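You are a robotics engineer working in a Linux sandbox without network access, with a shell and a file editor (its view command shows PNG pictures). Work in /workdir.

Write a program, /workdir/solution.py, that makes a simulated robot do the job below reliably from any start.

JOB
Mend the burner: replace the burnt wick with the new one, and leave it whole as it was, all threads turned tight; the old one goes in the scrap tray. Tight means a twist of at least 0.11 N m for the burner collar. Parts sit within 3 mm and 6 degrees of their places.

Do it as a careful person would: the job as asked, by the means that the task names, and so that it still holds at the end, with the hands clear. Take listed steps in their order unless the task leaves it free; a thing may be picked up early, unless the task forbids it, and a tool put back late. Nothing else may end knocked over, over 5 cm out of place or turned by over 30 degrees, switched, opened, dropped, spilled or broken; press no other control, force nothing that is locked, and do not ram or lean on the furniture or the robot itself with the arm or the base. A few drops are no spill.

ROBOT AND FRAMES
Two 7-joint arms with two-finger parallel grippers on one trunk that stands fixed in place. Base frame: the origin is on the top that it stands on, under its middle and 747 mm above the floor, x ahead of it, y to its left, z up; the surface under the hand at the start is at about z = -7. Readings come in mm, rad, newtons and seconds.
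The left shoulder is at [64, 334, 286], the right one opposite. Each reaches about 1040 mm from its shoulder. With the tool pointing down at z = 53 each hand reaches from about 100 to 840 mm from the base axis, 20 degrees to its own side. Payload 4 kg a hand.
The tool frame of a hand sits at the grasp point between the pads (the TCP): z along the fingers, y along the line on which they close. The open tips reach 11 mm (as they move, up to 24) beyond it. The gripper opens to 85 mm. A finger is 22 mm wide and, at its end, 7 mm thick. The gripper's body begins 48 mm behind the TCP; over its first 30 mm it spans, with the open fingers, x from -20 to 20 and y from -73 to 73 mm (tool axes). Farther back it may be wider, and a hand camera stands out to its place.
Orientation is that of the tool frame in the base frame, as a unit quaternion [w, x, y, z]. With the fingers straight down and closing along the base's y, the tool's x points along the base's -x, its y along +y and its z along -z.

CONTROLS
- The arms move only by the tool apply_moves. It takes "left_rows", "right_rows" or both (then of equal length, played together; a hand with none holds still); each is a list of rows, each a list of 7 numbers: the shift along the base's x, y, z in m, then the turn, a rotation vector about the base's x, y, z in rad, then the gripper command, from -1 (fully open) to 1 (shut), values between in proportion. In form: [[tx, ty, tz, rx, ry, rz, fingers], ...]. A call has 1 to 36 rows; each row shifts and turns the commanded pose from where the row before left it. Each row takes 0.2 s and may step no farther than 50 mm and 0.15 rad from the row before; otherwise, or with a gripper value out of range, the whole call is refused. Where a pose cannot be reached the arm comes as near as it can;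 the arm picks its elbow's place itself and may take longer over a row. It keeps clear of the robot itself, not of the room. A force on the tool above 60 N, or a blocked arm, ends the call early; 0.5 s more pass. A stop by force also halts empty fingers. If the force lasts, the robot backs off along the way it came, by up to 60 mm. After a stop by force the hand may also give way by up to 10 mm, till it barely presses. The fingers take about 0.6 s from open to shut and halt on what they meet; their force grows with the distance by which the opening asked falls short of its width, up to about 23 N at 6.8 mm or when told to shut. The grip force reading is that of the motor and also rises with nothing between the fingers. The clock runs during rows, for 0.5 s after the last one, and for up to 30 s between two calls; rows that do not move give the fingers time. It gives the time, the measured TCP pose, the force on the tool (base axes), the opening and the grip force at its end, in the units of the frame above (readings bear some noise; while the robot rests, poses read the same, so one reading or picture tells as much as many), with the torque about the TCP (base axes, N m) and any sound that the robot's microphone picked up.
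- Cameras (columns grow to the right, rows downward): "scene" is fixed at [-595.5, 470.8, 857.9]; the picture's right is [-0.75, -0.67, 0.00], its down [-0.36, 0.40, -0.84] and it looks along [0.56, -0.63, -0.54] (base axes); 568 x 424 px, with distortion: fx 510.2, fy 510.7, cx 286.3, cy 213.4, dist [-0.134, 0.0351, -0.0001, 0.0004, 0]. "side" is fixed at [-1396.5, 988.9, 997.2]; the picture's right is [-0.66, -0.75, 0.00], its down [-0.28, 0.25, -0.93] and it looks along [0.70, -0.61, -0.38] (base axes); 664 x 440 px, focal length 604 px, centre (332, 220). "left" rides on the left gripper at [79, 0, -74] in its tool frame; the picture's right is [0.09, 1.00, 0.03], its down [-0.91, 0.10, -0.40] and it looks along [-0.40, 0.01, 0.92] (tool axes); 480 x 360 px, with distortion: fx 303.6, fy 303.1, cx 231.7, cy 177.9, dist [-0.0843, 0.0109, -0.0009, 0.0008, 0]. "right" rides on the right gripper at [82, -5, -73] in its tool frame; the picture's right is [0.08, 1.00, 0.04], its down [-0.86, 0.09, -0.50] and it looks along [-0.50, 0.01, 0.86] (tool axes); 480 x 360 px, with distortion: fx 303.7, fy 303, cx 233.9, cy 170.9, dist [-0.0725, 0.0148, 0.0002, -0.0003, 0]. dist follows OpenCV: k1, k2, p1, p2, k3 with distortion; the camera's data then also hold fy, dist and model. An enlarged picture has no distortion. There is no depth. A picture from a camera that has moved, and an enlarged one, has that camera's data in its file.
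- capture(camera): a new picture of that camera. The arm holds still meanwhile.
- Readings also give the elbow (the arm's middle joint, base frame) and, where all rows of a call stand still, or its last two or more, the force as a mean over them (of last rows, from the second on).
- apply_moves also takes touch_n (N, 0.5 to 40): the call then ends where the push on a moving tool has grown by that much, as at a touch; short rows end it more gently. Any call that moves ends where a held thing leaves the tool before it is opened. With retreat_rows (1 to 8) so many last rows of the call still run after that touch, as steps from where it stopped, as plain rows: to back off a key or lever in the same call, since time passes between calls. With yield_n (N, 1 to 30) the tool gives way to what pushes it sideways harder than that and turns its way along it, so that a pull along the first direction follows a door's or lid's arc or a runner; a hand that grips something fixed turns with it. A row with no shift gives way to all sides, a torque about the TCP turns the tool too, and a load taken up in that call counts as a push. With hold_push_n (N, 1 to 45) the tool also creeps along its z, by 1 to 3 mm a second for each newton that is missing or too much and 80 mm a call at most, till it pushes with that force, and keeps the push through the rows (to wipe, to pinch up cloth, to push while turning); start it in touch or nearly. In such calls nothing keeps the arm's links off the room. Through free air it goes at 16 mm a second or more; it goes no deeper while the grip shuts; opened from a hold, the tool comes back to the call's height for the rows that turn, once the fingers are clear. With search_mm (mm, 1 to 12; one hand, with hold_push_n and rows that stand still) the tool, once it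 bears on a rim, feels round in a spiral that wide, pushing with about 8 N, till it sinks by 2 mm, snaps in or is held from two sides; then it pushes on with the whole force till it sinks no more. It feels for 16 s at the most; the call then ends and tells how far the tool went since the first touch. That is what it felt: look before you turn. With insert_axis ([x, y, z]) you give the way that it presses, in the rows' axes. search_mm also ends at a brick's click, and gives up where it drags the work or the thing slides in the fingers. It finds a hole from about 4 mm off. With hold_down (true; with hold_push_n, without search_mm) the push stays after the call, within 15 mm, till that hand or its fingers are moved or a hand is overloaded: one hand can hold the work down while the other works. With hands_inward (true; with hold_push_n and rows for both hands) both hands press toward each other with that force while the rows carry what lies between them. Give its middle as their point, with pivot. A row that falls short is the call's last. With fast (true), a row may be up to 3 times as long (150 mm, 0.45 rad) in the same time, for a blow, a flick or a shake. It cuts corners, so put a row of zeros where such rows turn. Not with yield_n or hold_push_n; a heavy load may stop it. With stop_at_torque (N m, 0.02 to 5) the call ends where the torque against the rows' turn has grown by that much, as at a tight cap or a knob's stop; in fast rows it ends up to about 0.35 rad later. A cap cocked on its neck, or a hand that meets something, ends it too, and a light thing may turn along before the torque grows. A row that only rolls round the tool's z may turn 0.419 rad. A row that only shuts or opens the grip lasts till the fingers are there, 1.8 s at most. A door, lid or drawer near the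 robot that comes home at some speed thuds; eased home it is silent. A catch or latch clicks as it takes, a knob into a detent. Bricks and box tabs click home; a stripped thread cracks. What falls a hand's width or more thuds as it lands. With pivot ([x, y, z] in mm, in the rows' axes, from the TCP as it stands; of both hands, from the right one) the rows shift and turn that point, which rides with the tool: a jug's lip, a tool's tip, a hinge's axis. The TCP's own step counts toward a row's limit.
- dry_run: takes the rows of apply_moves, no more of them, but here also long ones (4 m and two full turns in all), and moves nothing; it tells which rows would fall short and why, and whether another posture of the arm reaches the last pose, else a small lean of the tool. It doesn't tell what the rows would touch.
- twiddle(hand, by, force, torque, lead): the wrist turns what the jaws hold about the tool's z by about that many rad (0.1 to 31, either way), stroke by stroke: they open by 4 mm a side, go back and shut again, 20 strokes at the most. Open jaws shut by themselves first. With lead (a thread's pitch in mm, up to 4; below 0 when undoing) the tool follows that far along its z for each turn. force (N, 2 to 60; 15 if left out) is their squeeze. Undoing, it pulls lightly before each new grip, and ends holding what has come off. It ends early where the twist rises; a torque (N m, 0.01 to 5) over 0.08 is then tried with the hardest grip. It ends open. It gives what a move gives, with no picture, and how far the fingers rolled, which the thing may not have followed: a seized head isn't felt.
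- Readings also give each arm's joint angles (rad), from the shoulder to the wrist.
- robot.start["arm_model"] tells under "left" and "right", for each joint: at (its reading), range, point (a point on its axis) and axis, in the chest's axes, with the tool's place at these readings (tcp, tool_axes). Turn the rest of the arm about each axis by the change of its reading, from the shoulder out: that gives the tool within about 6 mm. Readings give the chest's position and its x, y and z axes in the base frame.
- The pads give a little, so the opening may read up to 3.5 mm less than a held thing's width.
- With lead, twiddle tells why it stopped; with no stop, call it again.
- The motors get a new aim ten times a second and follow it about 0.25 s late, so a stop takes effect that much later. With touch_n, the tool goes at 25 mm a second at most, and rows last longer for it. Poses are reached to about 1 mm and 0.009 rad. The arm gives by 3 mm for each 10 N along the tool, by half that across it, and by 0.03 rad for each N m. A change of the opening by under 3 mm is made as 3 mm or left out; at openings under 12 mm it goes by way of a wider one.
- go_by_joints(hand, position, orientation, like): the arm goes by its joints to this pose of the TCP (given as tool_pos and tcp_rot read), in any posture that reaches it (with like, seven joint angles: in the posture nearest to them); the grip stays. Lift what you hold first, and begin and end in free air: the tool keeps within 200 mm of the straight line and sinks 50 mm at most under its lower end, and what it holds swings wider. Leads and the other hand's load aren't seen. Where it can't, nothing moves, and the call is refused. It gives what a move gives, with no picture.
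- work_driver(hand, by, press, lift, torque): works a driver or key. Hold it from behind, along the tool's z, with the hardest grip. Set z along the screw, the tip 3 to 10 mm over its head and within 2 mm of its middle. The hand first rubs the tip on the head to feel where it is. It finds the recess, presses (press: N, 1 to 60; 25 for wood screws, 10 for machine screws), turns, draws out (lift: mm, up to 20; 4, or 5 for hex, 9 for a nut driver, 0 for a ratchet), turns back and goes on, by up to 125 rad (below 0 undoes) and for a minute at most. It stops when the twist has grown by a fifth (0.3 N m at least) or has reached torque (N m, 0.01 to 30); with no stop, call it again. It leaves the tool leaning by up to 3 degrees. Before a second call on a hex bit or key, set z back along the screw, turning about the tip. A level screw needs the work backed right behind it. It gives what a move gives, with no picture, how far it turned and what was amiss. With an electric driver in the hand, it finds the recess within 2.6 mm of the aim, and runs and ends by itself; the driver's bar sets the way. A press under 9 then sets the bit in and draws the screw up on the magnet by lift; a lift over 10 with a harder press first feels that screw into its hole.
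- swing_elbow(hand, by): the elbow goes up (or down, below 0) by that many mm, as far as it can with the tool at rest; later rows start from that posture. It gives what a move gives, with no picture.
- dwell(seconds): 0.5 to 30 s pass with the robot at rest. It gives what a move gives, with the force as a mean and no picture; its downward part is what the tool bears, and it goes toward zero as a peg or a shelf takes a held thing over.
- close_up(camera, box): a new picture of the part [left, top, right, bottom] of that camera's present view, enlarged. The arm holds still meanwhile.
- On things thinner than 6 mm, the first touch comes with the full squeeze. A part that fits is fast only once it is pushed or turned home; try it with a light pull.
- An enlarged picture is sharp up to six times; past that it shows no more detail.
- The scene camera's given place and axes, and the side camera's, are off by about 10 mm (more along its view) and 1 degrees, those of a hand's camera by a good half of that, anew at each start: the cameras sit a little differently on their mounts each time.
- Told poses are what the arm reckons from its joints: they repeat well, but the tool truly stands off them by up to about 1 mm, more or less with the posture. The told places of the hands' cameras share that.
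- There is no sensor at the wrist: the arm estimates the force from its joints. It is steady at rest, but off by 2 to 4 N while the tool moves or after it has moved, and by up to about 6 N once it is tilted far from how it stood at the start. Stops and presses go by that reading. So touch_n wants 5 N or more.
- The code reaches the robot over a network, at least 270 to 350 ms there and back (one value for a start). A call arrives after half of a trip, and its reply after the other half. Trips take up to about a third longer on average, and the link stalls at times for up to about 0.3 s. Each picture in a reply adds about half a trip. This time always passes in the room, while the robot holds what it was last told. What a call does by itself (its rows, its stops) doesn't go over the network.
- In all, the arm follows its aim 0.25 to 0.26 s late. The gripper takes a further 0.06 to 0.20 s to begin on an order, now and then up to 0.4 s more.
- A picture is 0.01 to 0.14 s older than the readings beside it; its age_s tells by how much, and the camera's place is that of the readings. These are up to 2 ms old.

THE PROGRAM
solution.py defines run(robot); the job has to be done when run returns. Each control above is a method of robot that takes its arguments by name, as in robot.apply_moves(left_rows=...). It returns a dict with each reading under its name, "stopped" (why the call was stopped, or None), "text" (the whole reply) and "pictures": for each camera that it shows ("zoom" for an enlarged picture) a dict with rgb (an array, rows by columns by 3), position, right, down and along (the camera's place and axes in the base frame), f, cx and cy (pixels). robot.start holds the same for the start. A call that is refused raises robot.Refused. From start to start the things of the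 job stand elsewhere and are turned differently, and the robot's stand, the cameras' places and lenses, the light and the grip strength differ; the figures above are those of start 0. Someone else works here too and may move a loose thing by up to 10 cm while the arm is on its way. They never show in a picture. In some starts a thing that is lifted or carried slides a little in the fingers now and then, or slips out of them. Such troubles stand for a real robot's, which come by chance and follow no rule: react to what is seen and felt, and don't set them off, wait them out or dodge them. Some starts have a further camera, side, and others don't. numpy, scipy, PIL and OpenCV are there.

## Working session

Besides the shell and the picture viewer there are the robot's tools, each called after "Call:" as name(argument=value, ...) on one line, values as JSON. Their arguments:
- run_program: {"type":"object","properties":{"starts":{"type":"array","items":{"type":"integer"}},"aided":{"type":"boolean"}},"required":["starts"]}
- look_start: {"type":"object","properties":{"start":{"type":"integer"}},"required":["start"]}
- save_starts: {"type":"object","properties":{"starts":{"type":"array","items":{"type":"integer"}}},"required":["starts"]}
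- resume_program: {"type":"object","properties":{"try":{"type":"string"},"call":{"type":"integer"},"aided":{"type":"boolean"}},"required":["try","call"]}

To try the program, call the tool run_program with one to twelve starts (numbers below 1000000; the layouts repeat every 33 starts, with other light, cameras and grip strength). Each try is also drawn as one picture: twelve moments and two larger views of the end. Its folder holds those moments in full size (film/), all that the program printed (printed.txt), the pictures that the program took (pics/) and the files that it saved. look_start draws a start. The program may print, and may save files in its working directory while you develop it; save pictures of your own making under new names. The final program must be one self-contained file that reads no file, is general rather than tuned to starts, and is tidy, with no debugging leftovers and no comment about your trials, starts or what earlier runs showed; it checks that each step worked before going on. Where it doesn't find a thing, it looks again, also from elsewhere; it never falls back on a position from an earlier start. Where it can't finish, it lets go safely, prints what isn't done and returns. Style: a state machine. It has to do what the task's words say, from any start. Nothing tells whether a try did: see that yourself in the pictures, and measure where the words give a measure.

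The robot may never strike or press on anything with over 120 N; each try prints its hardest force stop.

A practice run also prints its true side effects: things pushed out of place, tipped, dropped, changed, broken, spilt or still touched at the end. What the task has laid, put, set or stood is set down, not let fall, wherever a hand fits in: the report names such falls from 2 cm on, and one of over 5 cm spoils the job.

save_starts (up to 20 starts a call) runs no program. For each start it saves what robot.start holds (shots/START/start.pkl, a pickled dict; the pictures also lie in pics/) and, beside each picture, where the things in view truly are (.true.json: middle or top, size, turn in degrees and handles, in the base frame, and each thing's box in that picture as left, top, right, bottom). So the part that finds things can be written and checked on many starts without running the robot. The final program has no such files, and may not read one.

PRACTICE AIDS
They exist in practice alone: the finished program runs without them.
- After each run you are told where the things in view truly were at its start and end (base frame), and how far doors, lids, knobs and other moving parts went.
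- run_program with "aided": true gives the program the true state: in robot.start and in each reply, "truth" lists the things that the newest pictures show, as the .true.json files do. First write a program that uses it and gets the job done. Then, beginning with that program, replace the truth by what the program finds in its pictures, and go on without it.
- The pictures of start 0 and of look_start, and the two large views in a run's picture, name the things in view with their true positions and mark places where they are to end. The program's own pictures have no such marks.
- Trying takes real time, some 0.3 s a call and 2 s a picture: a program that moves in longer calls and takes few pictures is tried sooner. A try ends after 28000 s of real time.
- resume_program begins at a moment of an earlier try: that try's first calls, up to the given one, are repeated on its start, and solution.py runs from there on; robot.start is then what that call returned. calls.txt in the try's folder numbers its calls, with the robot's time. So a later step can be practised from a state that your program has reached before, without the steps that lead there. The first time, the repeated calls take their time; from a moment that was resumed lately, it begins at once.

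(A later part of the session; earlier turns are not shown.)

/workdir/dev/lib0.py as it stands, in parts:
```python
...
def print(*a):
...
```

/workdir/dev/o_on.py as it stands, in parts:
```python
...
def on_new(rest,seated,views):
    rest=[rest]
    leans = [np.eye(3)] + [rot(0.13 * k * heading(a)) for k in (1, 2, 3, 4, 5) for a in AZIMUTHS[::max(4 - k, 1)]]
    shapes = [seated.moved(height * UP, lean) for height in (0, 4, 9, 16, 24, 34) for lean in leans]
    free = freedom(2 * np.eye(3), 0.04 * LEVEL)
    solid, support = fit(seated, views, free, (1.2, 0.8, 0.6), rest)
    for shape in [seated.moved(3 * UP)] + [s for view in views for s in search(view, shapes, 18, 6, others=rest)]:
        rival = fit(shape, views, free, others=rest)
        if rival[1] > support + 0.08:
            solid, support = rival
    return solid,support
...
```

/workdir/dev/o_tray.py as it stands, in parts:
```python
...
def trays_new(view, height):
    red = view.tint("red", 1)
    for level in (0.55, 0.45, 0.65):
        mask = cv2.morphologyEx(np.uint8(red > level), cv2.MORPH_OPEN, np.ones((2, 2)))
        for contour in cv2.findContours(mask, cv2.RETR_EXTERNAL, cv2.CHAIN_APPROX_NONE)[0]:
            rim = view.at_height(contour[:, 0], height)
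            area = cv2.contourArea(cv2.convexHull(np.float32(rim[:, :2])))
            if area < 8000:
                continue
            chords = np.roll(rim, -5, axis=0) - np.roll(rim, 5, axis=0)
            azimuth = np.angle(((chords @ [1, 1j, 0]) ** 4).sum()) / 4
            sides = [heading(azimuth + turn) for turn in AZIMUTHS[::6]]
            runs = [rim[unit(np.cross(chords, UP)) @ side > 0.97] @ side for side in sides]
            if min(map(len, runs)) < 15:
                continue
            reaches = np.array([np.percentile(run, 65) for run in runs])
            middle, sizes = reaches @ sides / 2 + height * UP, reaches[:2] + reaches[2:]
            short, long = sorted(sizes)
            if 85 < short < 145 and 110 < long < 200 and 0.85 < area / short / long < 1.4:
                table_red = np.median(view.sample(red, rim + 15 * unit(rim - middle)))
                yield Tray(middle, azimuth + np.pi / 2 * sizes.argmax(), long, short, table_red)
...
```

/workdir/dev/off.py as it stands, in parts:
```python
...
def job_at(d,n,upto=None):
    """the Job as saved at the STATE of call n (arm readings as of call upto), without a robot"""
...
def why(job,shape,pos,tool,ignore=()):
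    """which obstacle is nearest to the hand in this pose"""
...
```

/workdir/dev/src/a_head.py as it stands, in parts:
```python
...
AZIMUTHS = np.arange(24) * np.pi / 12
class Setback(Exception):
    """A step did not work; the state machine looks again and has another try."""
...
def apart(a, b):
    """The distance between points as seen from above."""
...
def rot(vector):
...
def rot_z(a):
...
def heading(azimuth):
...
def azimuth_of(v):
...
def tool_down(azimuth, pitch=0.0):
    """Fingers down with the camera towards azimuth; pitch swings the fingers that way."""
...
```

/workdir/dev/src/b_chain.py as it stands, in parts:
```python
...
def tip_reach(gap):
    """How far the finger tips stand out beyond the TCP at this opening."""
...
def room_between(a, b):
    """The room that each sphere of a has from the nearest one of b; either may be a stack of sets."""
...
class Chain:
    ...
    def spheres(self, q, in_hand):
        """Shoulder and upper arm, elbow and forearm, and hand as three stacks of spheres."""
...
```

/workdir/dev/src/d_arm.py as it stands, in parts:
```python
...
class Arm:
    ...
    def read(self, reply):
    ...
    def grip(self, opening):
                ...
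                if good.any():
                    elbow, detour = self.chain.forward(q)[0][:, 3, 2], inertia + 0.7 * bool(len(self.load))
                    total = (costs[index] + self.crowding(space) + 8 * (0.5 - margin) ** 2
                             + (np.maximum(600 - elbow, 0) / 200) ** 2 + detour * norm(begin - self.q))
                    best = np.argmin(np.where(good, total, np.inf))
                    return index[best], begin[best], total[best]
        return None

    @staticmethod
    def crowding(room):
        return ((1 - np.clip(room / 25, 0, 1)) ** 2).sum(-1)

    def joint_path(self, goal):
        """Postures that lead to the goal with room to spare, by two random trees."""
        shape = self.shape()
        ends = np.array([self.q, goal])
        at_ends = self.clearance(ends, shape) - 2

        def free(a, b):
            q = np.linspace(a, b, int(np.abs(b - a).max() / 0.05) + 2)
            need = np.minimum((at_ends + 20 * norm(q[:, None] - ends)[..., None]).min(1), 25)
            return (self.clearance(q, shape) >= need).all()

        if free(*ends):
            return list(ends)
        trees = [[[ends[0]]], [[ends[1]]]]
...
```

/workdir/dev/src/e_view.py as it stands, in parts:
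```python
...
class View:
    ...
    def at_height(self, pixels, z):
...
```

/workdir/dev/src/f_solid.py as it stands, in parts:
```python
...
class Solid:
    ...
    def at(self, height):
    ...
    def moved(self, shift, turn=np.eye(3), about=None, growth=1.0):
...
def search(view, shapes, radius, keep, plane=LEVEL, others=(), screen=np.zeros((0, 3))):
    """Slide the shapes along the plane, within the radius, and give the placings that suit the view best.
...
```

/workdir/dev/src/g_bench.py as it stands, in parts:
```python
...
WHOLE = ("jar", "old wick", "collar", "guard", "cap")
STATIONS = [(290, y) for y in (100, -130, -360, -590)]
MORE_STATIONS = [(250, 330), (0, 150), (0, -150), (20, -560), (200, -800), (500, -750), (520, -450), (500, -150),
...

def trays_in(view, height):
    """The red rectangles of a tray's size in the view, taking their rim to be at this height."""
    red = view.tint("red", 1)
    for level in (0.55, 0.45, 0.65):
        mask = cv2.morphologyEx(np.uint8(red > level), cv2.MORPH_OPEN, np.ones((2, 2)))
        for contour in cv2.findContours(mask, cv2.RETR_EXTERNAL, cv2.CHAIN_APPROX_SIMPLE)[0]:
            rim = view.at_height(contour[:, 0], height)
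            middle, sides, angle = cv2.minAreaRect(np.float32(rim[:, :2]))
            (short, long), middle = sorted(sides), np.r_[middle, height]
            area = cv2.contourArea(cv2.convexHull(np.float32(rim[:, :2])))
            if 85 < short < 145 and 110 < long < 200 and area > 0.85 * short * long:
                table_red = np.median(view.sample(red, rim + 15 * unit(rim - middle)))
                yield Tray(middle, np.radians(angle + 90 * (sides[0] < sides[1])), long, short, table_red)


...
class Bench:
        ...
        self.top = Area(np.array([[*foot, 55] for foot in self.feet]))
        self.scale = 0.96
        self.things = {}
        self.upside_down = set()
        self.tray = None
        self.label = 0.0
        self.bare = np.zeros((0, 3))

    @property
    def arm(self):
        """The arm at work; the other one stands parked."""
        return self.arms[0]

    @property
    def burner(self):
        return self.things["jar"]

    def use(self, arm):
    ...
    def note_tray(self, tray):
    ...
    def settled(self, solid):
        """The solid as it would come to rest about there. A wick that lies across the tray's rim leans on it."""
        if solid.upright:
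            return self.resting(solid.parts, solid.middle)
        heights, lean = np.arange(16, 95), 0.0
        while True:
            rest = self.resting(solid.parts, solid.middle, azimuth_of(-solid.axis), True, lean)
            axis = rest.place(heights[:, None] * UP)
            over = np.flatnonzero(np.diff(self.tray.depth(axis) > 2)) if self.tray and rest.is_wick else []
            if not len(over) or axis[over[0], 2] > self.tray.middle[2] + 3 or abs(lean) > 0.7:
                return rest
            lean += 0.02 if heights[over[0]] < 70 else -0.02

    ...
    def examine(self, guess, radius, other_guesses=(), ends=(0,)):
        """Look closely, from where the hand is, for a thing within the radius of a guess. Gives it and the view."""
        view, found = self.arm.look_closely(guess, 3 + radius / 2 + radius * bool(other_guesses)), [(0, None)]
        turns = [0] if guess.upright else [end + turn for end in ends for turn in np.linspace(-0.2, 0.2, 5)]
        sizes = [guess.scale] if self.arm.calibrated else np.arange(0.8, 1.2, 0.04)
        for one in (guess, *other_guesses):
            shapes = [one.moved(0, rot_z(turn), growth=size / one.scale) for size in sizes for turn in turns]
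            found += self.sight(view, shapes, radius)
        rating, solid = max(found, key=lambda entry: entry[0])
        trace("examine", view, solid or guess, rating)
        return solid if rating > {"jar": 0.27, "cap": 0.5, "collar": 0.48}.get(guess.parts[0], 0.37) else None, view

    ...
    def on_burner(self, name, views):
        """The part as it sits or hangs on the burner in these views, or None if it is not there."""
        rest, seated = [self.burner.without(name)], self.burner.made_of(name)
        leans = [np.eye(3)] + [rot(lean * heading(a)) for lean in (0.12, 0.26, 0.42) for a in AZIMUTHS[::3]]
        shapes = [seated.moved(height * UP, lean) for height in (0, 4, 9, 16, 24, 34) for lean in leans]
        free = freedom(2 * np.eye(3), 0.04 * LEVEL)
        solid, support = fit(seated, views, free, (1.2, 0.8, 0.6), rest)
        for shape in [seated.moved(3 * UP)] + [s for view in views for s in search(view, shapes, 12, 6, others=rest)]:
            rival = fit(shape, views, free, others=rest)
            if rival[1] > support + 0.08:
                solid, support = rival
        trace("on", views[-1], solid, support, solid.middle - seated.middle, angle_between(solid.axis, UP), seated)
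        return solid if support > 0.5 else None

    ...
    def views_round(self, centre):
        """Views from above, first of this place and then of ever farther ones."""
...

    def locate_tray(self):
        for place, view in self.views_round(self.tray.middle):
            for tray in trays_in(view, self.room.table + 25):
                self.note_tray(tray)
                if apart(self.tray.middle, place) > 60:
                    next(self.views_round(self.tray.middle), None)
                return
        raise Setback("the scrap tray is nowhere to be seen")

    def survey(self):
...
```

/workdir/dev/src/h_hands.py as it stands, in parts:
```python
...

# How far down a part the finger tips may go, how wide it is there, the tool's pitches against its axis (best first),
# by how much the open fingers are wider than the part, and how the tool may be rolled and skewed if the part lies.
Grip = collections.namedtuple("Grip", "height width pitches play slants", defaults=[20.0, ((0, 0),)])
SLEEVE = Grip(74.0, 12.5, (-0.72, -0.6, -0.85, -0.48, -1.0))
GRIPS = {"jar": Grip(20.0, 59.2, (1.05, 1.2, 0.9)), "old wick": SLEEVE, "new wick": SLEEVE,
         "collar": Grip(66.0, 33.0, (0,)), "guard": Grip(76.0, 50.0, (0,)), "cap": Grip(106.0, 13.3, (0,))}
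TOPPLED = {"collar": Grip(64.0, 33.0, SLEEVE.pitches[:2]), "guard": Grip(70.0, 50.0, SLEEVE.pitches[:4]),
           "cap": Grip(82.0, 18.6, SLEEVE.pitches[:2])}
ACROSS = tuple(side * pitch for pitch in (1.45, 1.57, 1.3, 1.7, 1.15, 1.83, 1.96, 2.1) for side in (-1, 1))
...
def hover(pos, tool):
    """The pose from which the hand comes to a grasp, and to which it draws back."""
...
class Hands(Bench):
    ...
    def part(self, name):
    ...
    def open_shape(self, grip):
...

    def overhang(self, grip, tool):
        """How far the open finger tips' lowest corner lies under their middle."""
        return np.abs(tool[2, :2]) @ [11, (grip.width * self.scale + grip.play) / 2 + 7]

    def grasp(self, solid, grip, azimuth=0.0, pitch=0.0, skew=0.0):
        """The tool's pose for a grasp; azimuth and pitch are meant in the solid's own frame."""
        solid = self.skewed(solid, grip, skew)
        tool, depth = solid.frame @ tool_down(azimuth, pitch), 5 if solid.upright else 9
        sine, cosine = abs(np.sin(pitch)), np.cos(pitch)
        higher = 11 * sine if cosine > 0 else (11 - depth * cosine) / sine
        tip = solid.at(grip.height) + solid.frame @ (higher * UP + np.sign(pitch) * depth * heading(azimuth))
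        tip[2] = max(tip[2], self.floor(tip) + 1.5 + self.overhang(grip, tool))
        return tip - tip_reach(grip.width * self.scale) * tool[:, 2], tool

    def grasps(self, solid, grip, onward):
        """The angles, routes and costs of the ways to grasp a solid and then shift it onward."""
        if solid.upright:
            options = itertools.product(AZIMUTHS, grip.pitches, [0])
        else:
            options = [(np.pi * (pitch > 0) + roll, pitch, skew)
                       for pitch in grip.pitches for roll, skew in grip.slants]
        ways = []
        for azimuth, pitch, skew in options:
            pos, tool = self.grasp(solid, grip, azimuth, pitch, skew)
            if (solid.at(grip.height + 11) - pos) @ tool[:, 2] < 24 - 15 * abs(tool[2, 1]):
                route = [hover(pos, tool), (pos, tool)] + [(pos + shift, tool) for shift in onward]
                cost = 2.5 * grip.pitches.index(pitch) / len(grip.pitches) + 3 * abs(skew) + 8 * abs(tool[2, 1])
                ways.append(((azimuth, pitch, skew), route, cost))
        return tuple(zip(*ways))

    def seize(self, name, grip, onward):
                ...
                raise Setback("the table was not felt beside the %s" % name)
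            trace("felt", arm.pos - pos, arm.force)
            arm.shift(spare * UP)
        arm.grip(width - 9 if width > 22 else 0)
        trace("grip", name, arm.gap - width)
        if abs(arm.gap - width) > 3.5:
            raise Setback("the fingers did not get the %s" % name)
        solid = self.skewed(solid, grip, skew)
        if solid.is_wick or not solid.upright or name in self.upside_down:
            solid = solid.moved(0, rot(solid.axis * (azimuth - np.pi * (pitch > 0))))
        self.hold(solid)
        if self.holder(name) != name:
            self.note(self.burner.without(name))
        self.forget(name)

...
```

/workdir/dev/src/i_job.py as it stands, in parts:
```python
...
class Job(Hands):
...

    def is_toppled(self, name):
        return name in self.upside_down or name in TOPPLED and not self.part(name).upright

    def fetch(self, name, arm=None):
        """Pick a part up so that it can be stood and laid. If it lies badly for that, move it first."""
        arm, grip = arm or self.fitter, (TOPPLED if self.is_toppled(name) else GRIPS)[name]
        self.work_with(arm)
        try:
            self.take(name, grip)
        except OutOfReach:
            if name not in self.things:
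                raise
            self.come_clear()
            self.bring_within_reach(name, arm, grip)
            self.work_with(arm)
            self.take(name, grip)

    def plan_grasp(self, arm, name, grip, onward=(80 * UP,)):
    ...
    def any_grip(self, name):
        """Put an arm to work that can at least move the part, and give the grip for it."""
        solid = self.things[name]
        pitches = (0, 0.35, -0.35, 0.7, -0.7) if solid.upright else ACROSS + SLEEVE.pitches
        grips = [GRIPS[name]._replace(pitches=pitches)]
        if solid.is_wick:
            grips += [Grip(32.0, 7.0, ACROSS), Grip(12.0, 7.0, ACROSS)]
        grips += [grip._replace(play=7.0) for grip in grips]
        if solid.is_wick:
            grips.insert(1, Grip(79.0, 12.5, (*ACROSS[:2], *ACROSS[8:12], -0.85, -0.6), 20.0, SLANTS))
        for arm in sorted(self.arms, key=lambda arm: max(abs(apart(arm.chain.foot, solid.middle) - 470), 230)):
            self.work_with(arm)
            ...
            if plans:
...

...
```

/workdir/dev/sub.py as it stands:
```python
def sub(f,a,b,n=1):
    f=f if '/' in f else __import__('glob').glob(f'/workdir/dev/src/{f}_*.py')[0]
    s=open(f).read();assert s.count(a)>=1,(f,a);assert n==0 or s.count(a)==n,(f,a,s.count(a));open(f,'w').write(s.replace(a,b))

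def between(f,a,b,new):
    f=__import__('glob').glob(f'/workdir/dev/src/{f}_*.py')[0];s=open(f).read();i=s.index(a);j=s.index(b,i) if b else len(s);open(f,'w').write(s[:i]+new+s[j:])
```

```bash
cd /workdir && sed -n 45,52p dev/src/b_chain.py && cd dev && cat > /tmp/e.py <<'E'
from sub import *
sub('g','''def trays_in(view, height):
    """The red rectangles of a tray's size in the view, taking their rim to be at this height."""''',
'''def trays_in(view, height, guard=None):
    """The red rectangles of a tray's size in the view, with their rim at this height. The guard is reddish too."""''')
sub('g','''cv2.CHAIN_APPROX_SIMPLE)[0]:
            rim = view.at_height(contour[:, 0], height)
''','''cv2.CHAIN_APPROX_NONE)[0]:
            rim = view.at_height(contour[:, 0], height)
            rim = rim[apart(rim, guard.middle) > 40] if guard else rim
            if len(rim) < 50:
                continue
''')
between('g','''    def locate_tray(self):''','''        raise Setback("the scrap tray is nowhere''','''    def locate_tray(self):
        old = self.tray
        for _, view in self.views_round(old.middle):
            for tray in trays_in(view, self.room.table + 25, self.things.get("guard")):
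                self.note_tray(tray)
                if apart(tray.middle, old.middle) > 45:
                    self.locate_tray()
                return
''')
sub('g','''        leans = [np.eye(3)] + [rot(lean * heading(a)) for lean in (0.12, 0.26, 0.42) for a in AZIMUTHS[::3]]
''','''        leans = [np.eye(3)] + [rot(0.13 * k * heading(a))
                               for k in range(1, 3 * len(views)) for a in AZIMUTHS[::max(4 - k, 1)]]
''')
sub('g','search(view, shapes, 12, 6, others=rest)','search(view, shapes, 18, 6, others=rest)')
sub('g','''        return solid if rating > {"jar": 0.27, "cap": 0.5, "collar": 0.48}.get(guess.parts[0], 0.37) else None, view''',
'''        least = LEAST_RATING.get(guess.parts[0], 0.31 if self.arm.calibrated else 0.37)
        return solid if rating > least else None, view''')
sub('g','''STATIONS = [(290''','''LEAST_RATING = {"jar": 0.27, "collar": 0.48, "guard": 0.41, "cap": 0.5}
STATIONS = [(290''')
# grips
between('h','''# How far down a part''','''SLEEVE = Grip''','''# How far down a part the finger tips may go (None: it lies, and is taken by its ends), how wide it is there, the
# tool's pitches against its axis (best first), by how much the open fingers are wider than the part, and how the tool
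# may be rolled and skewed if the part lies.
Grip = collections.namedtuple("Grip", "height width pitches play slants", defaults=[20.0, ((0, 0),)])
''')
between('h','''    @staticmethod
    def skewed(''','''    def overhang(''','''    @staticmethod
    def skewed(solid, grip, skew):
        """The solid as it lies once the closing fingers have turned it their way."""
        return solid.moved(0, rot_z(skew), solid.at(grip.height + 11)) if skew else solid

    def may_swing(self, solid):
        others = [thing.spheres() for name, thing in self.things.items() if name not in solid.parts]
        return room_between(solid.spheres(), np.vstack(others)).min() > 12

''')
sub('h','''        solid = self.skewed(solid, grip, skew)
        tool, depth =''','''        if grip.height is None:
            tool = tool_down(azimuth_of(solid.axis) + np.pi / 2 + azimuth, pitch)
            return solid.middle - (tip_reach(grip.width * self.scale) - 2) * tool[:, 2], tool
        solid = self.skewed(solid, grip, skew)
        tool, depth =''')
between('h','''        if solid.upright:
            options = itertools.product(AZIMUTHS, grip''','''                route = [hover(pos, tool), (pos, tool)]''','''        if solid.upright or grip.height is None:
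            options = itertools.product(AZIMUTHS[::1 if solid.upright else 12], grip.pitches, [0])
        else:
            options = [(np.pi * (pitch > 0) + roll, pitch, skew) for roll, skew in grip.slants
                       if not skew or self.may_swing(self.skewed(solid, grip, skew)) for pitch in grip.pitches]
        ways = []
        for azimuth, pitch, skew in options:
            pos, tool = self.grasp(solid, grip, azimuth, pitch, skew)
            if grip.height is None or (solid.at(grip.height + 11) - pos) @ tool[:, 2] < 24 - 15 * abs(tool[2, 1]):
''')
sub('h','''        if solid.is_wick or not solid.upright or name in self.upside_down:
''','''        if grip.height and (solid.is_wick or self.is_toppled(name)):
''')
between('i','''    def is_toppled(self''','''    def fetch(self''','')
sub('h','''    @property
    def width(self):''','''    def is_toppled(self, name):
        return name in self.upside_down or name in TOPPLED and not self.part(name).upright

    def grip_for(self, name):
        return (TOPPLED if self.is_toppled(name) else GRIPS)[name]

    @property
    def width(self):''')
sub('i','''(TOPPLED if self.is_toppled(name) else GRIPS)[name]''','''self.grip_for(name)''')
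sub('i','''        grips = [GRIPS[name]._replace(pitches=pitches)]
        if solid.is_wick:
            grips += [Grip(32.0, 7.0, ACROSS), Grip(12.0, 7.0, ACROSS)]
''','''        grips = [self.grip_for(name)._replace(pitches=pitches)]
        if solid.is_wick:
            grips += [Grip(32.0, 7.0, ACROSS), Grip(12.0, 7.0, ACROSS)]
        elif not solid.upright:
            grips.append(Grip(None, solid.top - solid.foot, (0, 0.3, -0.3)))
''')
E
PYTHONPATH=. python /tmp/e.py; cd ..; cat > dev/o_t5.py <<'E'
exec(open('/workdir/dev/off.py').read())
for d,n in(('045_start0',818),('051_start11',677)):
    job=job_at('/workdir/runs/'+d,n)
    if '51_' in d: job.tray=job.tray._replace(middle=np.array([241,-139,22.]),azimuth=np.radians(-58),width=113)
    job.note_tray(job.tray)
    for arm in job.arms:
      for g in(Grip(None,43,(0,.3,-.3)),Grip(None,43,(0,.3,-.3),7)):
        p=job.plan_grasp(arm,'guard',g);print(d,arm.name,p and (p[0],p[2]),why(job,job.open_shape(g),*job.grasp(job.things['guard'],g),['guard']))
E
python dev/o_t5.py
```

```text
def room_between(a, b):
    """The room that each sphere of a has from the nearest one of b; either may be a stack of sets."""
    b = np.swapaxes(b, -1, -2)
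    squares = ((a[..., :3] ** 2).sum(-1, keepdims=True) + (b[..., :3, :] ** 2).sum(-2, keepdims=True)
               - 2 * a[..., :3] @ b[..., :3, :])
    return (np.sqrt(np.maximum(squares, 0)) - a[..., 3:] - b[..., 3:, :]).min(-1)

045_start0 right (np.int64(1), np.float64(3.379140134876813)) tray 7 bead[6, 35, 12, 6]
045_start0 right None tray 1 bead[6, 29, 15, 6]
045_start0 left (np.int64(0), np.float64(1.8918192481177245)) tray 7 bead[6, 35, 12, 6]
045_start0 left (np.int64(0), np.float64(3.079231978393204)) tray 1 bead[6, 29, 15, 6]
051_start11 left None tray -3 bead[-6, 33, 13, 6]
051_start11 left None tray -6 bead[6, 27, 15, 6]
051_start11 right None tray -3 bead[-6, 33, 13, 6]
051_start11 right None tray -6 bead[6, 27, 15, 6]
```

```bash
cd /workdir && ls && wc -l dev/src/* && cat dev/final.sh dev/build.sh && cat dev/drop2.py
```

```text
__pycache__
bak
dev
mont.py
pics
runs
shots
solution.py
start0
tab.py
    83 dev/src/a_head.py
   104 dev/src/b_chain.py
    51 dev/src/c_room.py
   254 dev/src/d_arm.py
   153 dev/src/e_view.py
   271 dev/src/f_solid.py
   475 dev/src/g_bench.py
   369 dev/src/h_hands.py
   450 dev/src/i_job.py
  2210 total
#!/bin/sh
cd /workdir; cat dev/src/*.py | grep -v '^ *trace(' > solution.py; python -m py_compile solution.py; grep -c trace solution.py; awk 'length>120' solution.py | wc -l
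#!/bin/sh
cd /workdir; cat dev/src/*.py "$@" > solution.py; python -m py_compile solution.py


# ================= dev only: lose the load at moments like those of the real slips, to practise the recovery
class Dropper:
    def __init__(s, rec):
        s.rec=rec;s.Refused=rec.Refused;s.start=rec.start;s.job=None;s.left=3;s.last=None;s.mode=None;s.busy=False
        s.rng=np.random.default_rng(int(abs(sum(rec.start['right_tool_pos'])*10)+1000*rec.start['pictures']['left']['f']))
    def drop(s):
        j=s.job;m=j.arm;s.left-=1;s.last=j.handled;s.mode=None
        trace('DROP',j.handled,j.in_hand().middle-j.burner.origin)
        o=m.opening;m.grip(j.width+6);m.opening=o;s.rec.dwell(seconds=0.6);s.busy=False
        r=dict(s.rec.apply_moves(**{m.name+'_rows':[[0]*6+[float(1-2*o/85)]]}));r['stopped']='dev drop';return r
    def __getattr__(s, name):
        f=getattr(s.rec,name)
        def call(**k):
            j=s.job
            if s.busy or not(j and j.held and s.left and j.handled!='jar'): return f(**k)
            m=j.arm;rows=k.get(m.name+'_rows')
            if rows and traceback.extract_stack()[-4].name=='take' and len(rows)>4 and rows[0][2]>0:
                s.mode=s.rng.choice(['lift','hop'],p=[.5,.5]) if j.handled!=s.last and s.rng.random()<0.4 else None
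                if s.mode=='lift':
                    s.busy=True;m.shift(sum(r[2] for r in rows)*1000*s.rng.uniform(.35,1)*UP,step=4);return s.drop()
            if name=='go_by_joints' and s.mode=='hop':
                s.busy=True;q=m.q+(np.array(k['like'])-m.q)*min(s.rng.uniform(.1,1.3),1);m.travel(q);return s.drop()
            return f(**k)
        return call
def _inner_run(robot):
    d=Dropper(robot);d.job=Job(d);d.job.run()
```

```bash
cd /workdir && cat dev/src/h_hands*
```

```text
# ---------------------------------------------------------------- handling the parts

# How far down a part the finger tips may go (None: it lies, and is taken by its ends), how wide it is there, the
# tool's pitches against its axis (best first), by how much the open fingers are wider than the part, and how the tool
# may be rolled and skewed if the part lies.
Grip = collections.namedtuple("Grip", "height width pitches play slants", defaults=[20.0, ((0, 0),)])
SLEEVE = Grip(74.0, 12.5, (-0.72, -0.6, -0.85, -0.48, -1.0))
GRIPS = {"jar": Grip(20.0, 59.2, (1.05, 1.2, 0.9)), "old wick": SLEEVE, "new wick": SLEEVE,
         "collar": Grip(66.0, 33.0, (0,)), "guard": Grip(76.0, 50.0, (0,)), "cap": Grip(106.0, 13.3, (0,))}
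TOPPLED = {"collar": Grip(64.0, 33.0, SLEEVE.pitches[:2]), "guard": Grip(70.0, 50.0, SLEEVE.pitches[:4]),
           "cap": Grip(82.0, 18.6, SLEEVE.pitches[:2])}
ACROSS = tuple(side * pitch for pitch in (1.45, 1.57, 1.3, 1.7, 1.15, 1.83, 1.96, 2.1) for side in (-1, 1))
SLANTS = tuple(itertools.product((0, -0.15, 0.15, -0.3, 0.3), (0, -0.3, 0.3, -0.6, 0.6)))
NUDGES = [np.zeros(3)] + [1.2 * heading(a) for a in AZIMUTHS[::4]] + [2.4 * heading(a) for a in AZIMUTHS[1::2]]


def hover(pos, tool):
    """The pose from which the hand comes to a grasp, and to which it draws back."""
    return pos - 45 * tool[:, 2] + 8 * UP, tool


class Hands(Bench):
    """Taking, carrying, fitting and screwing. What the hand holds is kept as a solid in the tool frame."""

    def __init__(self, robot):
        super().__init__(robot)
        self.held = None
        self.handled, self.grip = None, None
        self.turned = 0.0

    def holder(self, name):
        """The name of the thing that this part belongs to at present."""
        return "jar" if name in self.burner.parts else name

    def part(self, name):
        return self.things[name] if name in self.things else self.burner.made_of(name)

    def is_toppled(self, name):
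        return name in self.upside_down or name in TOPPLED and not self.part(name).upright

    def grip_for(self, name):
        return (TOPPLED if self.is_toppled(name) else GRIPS)[name]

    @property
    def width(self):
        return self.grip.width * self.scale

    def open_shape(self, grip):
        return np.vstack([HAND, finger_beads(grip.width * self.scale + grip.play)])

    def rise_for(self, solid):
        """How far a part has to rise to pass over the burner."""
        return max(self.burner.at(70 if solid.is_wick else 98)[2] + 14 - solid.lowest, 5)

    # ---- taking

    @staticmethod
    def skewed(solid, grip, skew):
        """The solid as it lies once the closing fingers have turned it their way."""
        return solid.moved(0, rot_z(skew), solid.at(grip.height + 11)) if skew else solid

    def may_swing(self, solid):
        others = [thing.spheres() for name, thing in self.things.items() if name not in solid.parts]
        return room_between(solid.spheres(), np.vstack(others)).min() > 12

    def overhang(self, grip, tool):
        """How far the open finger tips' lowest corner lies under their middle."""
        return np.abs(tool[2, :2]) @ [11, (grip.width * self.scale + grip.play) / 2 + 7]

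    def grasp(self, solid, grip, azimuth=0.0, pitch=0.0, skew=0.0):
        """The tool's pose for a grasp; azimuth and pitch are meant in the solid's own frame."""
        if grip.height is None:
            tool = tool_down(azimuth_of(solid.axis) + np.pi / 2 + azimuth, pitch)
            return solid.middle - (tip_reach(grip.width * self.scale) - 2) * tool[:, 2], tool
        solid = self.skewed(solid, grip, skew)
        tool, depth = solid.frame @ tool_down(azimuth, pitch), 5 if solid.upright else 9
        sine, cosine = abs(np.sin(pitch)), np.cos(pitch)
        higher = 11 * sine if cosine > 0 else (11 - depth * cosine) / sine
        tip = solid.at(grip.height) + solid.frame @ (higher * UP + np.sign(pitch) * depth * heading(azimuth))
        tip[2] = max(tip[2], self.floor(tip) + 1.5 + self.overhang(grip, tool))
        return tip - tip_reach(grip.width * self.scale) * tool[:, 2], tool

    def grasps(self, solid, grip, onward):
        """The angles, routes and costs of the ways to grasp a solid and then shift it onward."""
        if solid.upright or grip.height is None:
            options = itertools.product(AZIMUTHS[::1 if solid.upright else 12], grip.pitches, [0])
        else:
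            options = [(np.pi * (pitch > 0) + roll, pitch, skew) for roll, skew in grip.slants
                       if not skew or self.may_swing(self.skewed(solid, grip, skew)) for pitch in grip.pitches]
        ways = []
        for azimuth, pitch, skew in options:
            pos, tool = self.grasp(solid, grip, azimuth, pitch, skew)
            if grip.height is None or (solid.at(grip.height + 11) - pos) @ tool[:, 2] < 24 - 15 * abs(tool[2, 1]):
                route = [hover(pos, tool), (pos, tool)] + [(pos + shift, tool) for shift in onward]
                cost = 2.5 * grip.pitches.index(pitch) / len(grip.pitches) + 3 * abs(skew) + 8 * abs(tool[2, 1])
                ways.append(((azimuth, pitch, skew), route, cost))
        return tuple(zip(*ways))

    def seize(self, name, grip, onward):
        """Close the fingers on a part, in a posture from which the arm can make the onward shifts."""
        self.handled, self.grip = name, grip
        arm, width, over_jar = self.arm, self.width, apart(self.part(name).middle, self.burner.origin) < 25
        options, routes, costs = self.grasps(self.part(name), grip, onward)
        arm.grip(width + grip.play)
        azimuth, pitch, skew = options[arm.begin(routes, costs, ignore=[name, "jar"] if over_jar else [name])]
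        self.follow(self.holder(name))
        solid = self.part(name)
        pos, tool = self.grasp(solid, grip, azimuth, pitch, skew)
        arm.move(*hover(pos, tool))
        tip = pos + tip_reach(arm.gap) * tool[:, 2]
        spare = np.inf if solid.upright else tip[2] - self.overhang(grip, tool) - self.floor(tip)
        if arm.move(pos + 8 * UP, step=4, touch_n=7) or spare >= 10 and arm.move(pos, step=2, touch_n=7):
            raise Setback("the fingers met something on their way to the %s" % name)
        if spare < 10:
            if not arm.move(pos - 18 * UP, step=1, touch_n=5):
                raise Setback("the table was not felt beside the %s" % name)
            trace("felt", arm.pos - pos, arm.force)
            arm.shift(spare * UP)
        arm.grip(width - 9 if width > 22 else 0)
        trace("grip", name, arm.gap - width)
        if abs(arm.gap - width) > 3.5:
            raise Setback("the fingers did not get the %s" % name)
        solid = self.skewed(solid, grip, skew)
        if grip.height and (solid.is_wick or self.is_toppled(name)):
            solid = solid.moved(0, rot(solid.axis * (azimuth - np.pi * (pitch > 0))))
        self.hold(solid)
        if self.holder(name) != name:
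            self.note(self.burner.without(name))
        self.forget(name)

    def take(self, name, grip):
        """Pick a part up. If the jar comes along, give it time to slide off before putting both down again."""
        arm, fitted, rise = self.arm, self.holder(name) != name, self.rise_for(self.part(name))
        self.seize(name, grip, [rise * UP])
        start = arm.aim
        if fitted:
            arm.move(start + 7 * UP, step=2)
            if all(self.jar_is_lifted(7, seconds) for seconds in ((0.5,) if name == "collar" else (0.5, 10, 30))):
                arm.move(start - 3 * UP, step=1, touch_n=5)
                self.leave_on_burner()
                raise Stuck("the %s does not come off the jar" % name)
        arm.move(start + rise * UP, step=4)
        self.check_held()

    def jar_is_lifted(self, height, after_seconds):
        self.arm.robot.dwell(seconds=after_seconds)
        view = self.arm.look_closely(self.burner, 8)
        standing, lifted = (fit(self.burner.moved(up * UP), [view], freedom(0.2 * LEVEL), (1.5, 1, 0.7),
                                [self.in_hand()])[1] for up in (0, height))
        trace("lifted?", "%.2f %.2f" % (standing, lifted))
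        return lifted > standing + 0.05

    # ---- carrying

    def hold(self, solid):
        arm = self.arm
        self.held = Solid(solid.parts, (solid.origin - arm.pos) @ arm.tool, solid.scale, arm.tool.T @ solid.frame)
        arm.load = self.held.spheres()

    def in_hand(self):
        arm, held = self.arm, self.held
        return Solid(held.parts, arm.pos + arm.tool @ held.origin, held.scale, arm.tool @ held.frame)

    def check_held(self):
        """See how the part sits in the fingers; it may have slid or turned between them."""
        arm, guess = self.arm, self.in_hand()
        view = arm.look_closely(guess, 8)
        x, y, z = arm.tool.T
        shapes = [guess.moved(0, rot(turn * y), arm.pos + 16 * z) for turn in np.linspace(-0.4, 0.4, 11)]
        free = freedom([2 * x, 0.5 * y, 2 * z], [0.04 * y])
        solid, support = fit(guess, [view], free)
        for shape in search(view, shapes, 14, 4, np.array([x, z])):
            rival = fit(shape, [view], free)
            if rival[1] > support + 0.05:
                solid, support = rival
        trace("held", view, solid, support, (solid.middle - guess.middle) @ arm.tool, rotvec(solid.frame @ guess.frame.T) @ y, guess)
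        if support < (0.32 if guess.is_wick else 0.45):
            raise Setback("the %s does not sit in the fingers as it should" % guess.parts[0])
        self.hold(solid)

    def pose_for(self, goal):
        """The tool's pose that brings the held part to the goal."""
        tool = goal.frame @ self.held.frame.T
        return goal.origin - tool @ self.held.origin, tool

    def carry(self, goals, costs, rise, ignore=()):
        """Bring the held part so high over the best of the goals, and give that goal."""
        arm, poses = self.arm, [self.pose_for(goal) for goal in goals]
        routes = [[(pos + rise * UP, tool), (pos + 4 * UP, tool), hover(pos, tool)] for pos, tool in poses]
        costs = [cost + 0.5 * norm(rotvec(tool @ arm.tool.T)) for cost, (_, tool) in zip(costs, poses)]
        goal = goals[arm.begin(routes, costs, self.open_shape(self.grip), ignore)]
        self.check_held()
        pos, tool = self.pose_for(goal)
        arm.move(pos + rise * UP, tool)
        return goal

    # ---- putting down

    def lose_hold(self):
        self.note(self.in_hand())
        self.held, self.arm.load = None, np.zeros((0, 4))

    def draw_back(self):
        arm = self.arm
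        arm.grip(self.width + self.grip.play)
        arm.shift(4 * UP)
        arm.move(hover(arm.aim, arm.aim_tool)[0], step=12)

    def leave_on_burner(self):
        self.lose_hold()
        self.forget(self.handled)
        self.note(self.burner.made_of(*self.burner.parts, self.handled))
        self.draw_back()

    def set_down(self, goal):
        """Lower the held part till it bears on what is under the goal, let go of it and see that it stays."""
        arm, pos = self.arm, self.pose_for(goal)[0]
        near = np.r_[pos[:2], min(pos[2] + 10, arm.aim[2])]
        if arm.move(near, step=4, touch_n=7):
            arm.shift(3 * UP)
        if not arm.touch_down(pos, 14):
            raise Setback("nothing was felt under the %s" % self.handled)
        trace("down", goal.parts, arm.pos - pos, arm.force)
        if arm.pos[2] > pos[2] + 14:
            raise Setback("something lies where the %s was to go" % self.handled)
        self.lose_hold()
        self.note(goal)
        self.draw_back()
        self.follow(self.handled)

    def set_aside(self, arms=None):
        """Stand the held part on a free spot that these arms reach. Lay it if it can't stand or is upside down."""
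        name = self.handled
        ways = (True,) if self.held.is_wick else (True, False) if name in self.upside_down else (False, True)
        options = list(itertools.product(self.free_spots(arms or [self.arm], 25 + 15 * ways[0]), AZIMUTHS[::2], ways))
        if not options:
            raise Setback("there is no free spot for the %s" % name)
        goals = [self.resting([name], place, azimuth, lying) for (place, _), azimuth, lying in options]
        costs = [cost + 50 * ways.index(lying) for (_, cost), _, lying in options]
        self.set_down(self.carry(goals, costs, self.rise_for(goals[0])))

    def fit_on(self):
        """Put the held part in its place on the burner. Where it stops short, feel round for the way in."""
        arm, name, thread = self.arm, self.handled, 3.5 * (self.handled == "collar")
        goals = [Solid([name], self.burner.origin, self.scale, rot_z(azimuth)) for azimuth in AZIMUTHS]
        not_as_it_was = (AZIMUTHS > 0) & (name in ("guard", "cap"))
        goal = self.carry(goals, 2.0 * not_as_it_was, self.rise_for(goals[0]), ignore=["jar"])
        goal = goal.moved(self.burner_offset() / 2)
        pos = self.pose_for(goal)[0]
        for nudge in NUDGES:
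            arm.move(np.r_[(pos + nudge)[:2], arm.aim[2]])
            arm.touch_down(pos + nudge + thread * UP, 5 + thread)
            trace("fit", name, nudge, arm.pos - pos, arm.force)
            if arm.pos[2] < pos[2] + thread + 3.5:
                self.leave_on_burner()
                return
            arm.shift(4 * UP)
            self.check_held()
            pos = self.pose_for(goal)[0]
        raise Setback("the %s would not go into its place" % name)

    def burner_offset(self):
        """How far from its noted place the burner seems to stand, seen past the held part."""
        view = self.arm.look_closely(self.burner, 8)
        seen, support = fit(self.burner, [view], freedom(3 * LEVEL), others=[self.in_hand()], in_view=0.1)
        trace("examine", view, seen, support)
        if support < 0.33 or apart(seen.middle, self.burner.middle) > 4:
            raise Setback("the burner is not where it was")
        return seen.middle - self.burner.middle

    def look_at_seat(self, name):
        return self.arm.look_closely(self.burner.made_of(name).moved(8 * UP), 14)

    def look_for_on_burner(self, name, *earlier_views):
        """See from above the burner whether the part is on it. It belongs to it only if it sits in its place."""
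        rest = self.burner.without(name)
        solid = self.on_burner(name, [*earlier_views, self.look_at_seat(name)])
        off = solid and solid.middle - rest.made_of(name).middle
        if solid and norm(off[:2]) < 6 and -2.5 < off[2] < (6 if name == "collar" else 2.5) and solid.axis[2] > 0.997:
            self.forget(name)
            self.note(rest.made_of(*rest.parts, name))
        else:
            self.note(rest)
            self.note(solid or self.things.get(name, rest.made_of(name)))
        return solid

    # ---- the collar's thread

    def plan_strokes(self, arm, burner, way):
        """The longest stroke on the collar that the arm has good room for, its first posture and pose; or None."""
        pos, plans = self.grasp(burner, GRIPS["collar"])[0], []
        for length in (4.7, 3.6, 2.4, 1.6, 1.0):
            routes = [[hover(pos, tool_down(a))] + [(pos, tool_down(a + way * length * k / 2)) for k in range(3)]
                      + [hover(pos, tool_down(a + way * length))] for a in AZIMUTHS]
            choice = arm.choose(routes, np.zeros(len(routes)), self.open_shape(GRIPS["collar"]), ["jar"])
            if choice:
                plans.append((choice[2] + 4 / length, length, choice[1], routes[choice[0]][0]))
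        return min(plans, key=lambda plan: plan[0], default=None)

    def strokes(self, angle):
        """Split a turn into strokes. For each, grip the collar anew by its sides and give the stroke's angle."""
        arm, self.handled, self.grip = self.arm, "collar", GRIPS["collar"]
        plan = self.plan_strokes(arm, self.burner, np.sign(angle))
        if plan is None:
            raise OutOfReach("the %s arm has no room to turn the collar" % arm.name)
        arm.grip(self.width + self.grip.play)
        arm.travel(*plan[2:])
        count = int(abs(angle) / plan[1]) + 1
        for stroke in range(count):
            if stroke:
                self.draw_back()
                arm.roll(-angle / count)
            self.follow("jar")
            pos = self.grasp(self.burner, self.grip)[0]
            arm.move(np.r_[pos[:2], arm.aim[2]])
            if arm.move(pos, step=4, touch_n=7):
                raise Setback("the fingers met something on their way to the collar")
            arm.grip(0)
            if abs(arm.gap - self.width) > 3.5:
                raise Setback("the fingers did not get the collar")
            yield angle / count
            trace("stroke", arm)
        self.draw_back()

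    def spin_collar(self, angle):
        """Turn the collar by its sides, pressing the jar on the table so that it stays."""
        arm, start = self.arm, 0.4 * (angle > 0)
        for stroke in self.strokes(angle):
            if start:
                arm.roll(start, wait=3, hold_push_n=12)
            arm.roll(stroke - start, wait=3, hold_push_n=6 if angle > 0 else 8)
            arm.roll(0, wait=4, hold_push_n=1)
            arm.aim, start = np.r_[arm.aim[:2], arm.pos[2]], 0

    def press_collar(self, force, angle):
        """Press the finger tips on the collar's top and turn; that gives more twist than a grip on its sides."""
        arm, gap, self.handled, self.grip = self.arm, 12.5 * self.scale + 4, "collar", GRIPS["collar"]
        top = self.burner.at(75) + tip_reach(gap) * UP
        arm.grip(gap + 12)
        arm.begin([[hover(top, tool_down(a)), (top, tool_down(a)), (top, tool_down(a + angle)),
                    hover(top, tool_down(a + angle))] for a in AZIMUTHS], np.zeros(len(AZIMUTHS)), ignore=["jar"])
        self.follow("jar")
        top = self.burner.at(75) + tip_reach(gap) * UP
        arm.move(top + 8 * UP, step=8)
        arm.grip(gap)
        if not arm.move(top - 8 * UP, step=0.6, touch_n=5):
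            raise Setback("the collar was not felt")
        trace("top", arm.pos[2] - top[2], arm.force)
        arm.roll(angle, wait=8, step=0.1, hold_push_n=force)
        trace("stroke", arm)
        arm.opening += 6
        arm.shift(15 * UP, step=2)
        arm.aim = np.r_[arm.aim[:2], arm.pos[2]]
        self.draw_back()

    def turn_burner(self, angle, place):
        """Lift the burner a little by its tight collar, turn it and stand it on the place."""
        arm = self.arm
        for stroke in self.strokes(angle):
            shift = (place - self.burner.origin) * [1, 1, 0]
            arm.shift(5 * UP, step=2)
            arm.roll(stroke)
            arm.shift(shift, step=3, touch_n=7)
            arm.shift(-12 * UP, step=1, touch_n=6)
            self.note(self.burner.moved(shift))
            self.label, self.turned = self.label + stroke, self.turned + stroke
        self.follow("jar")
```

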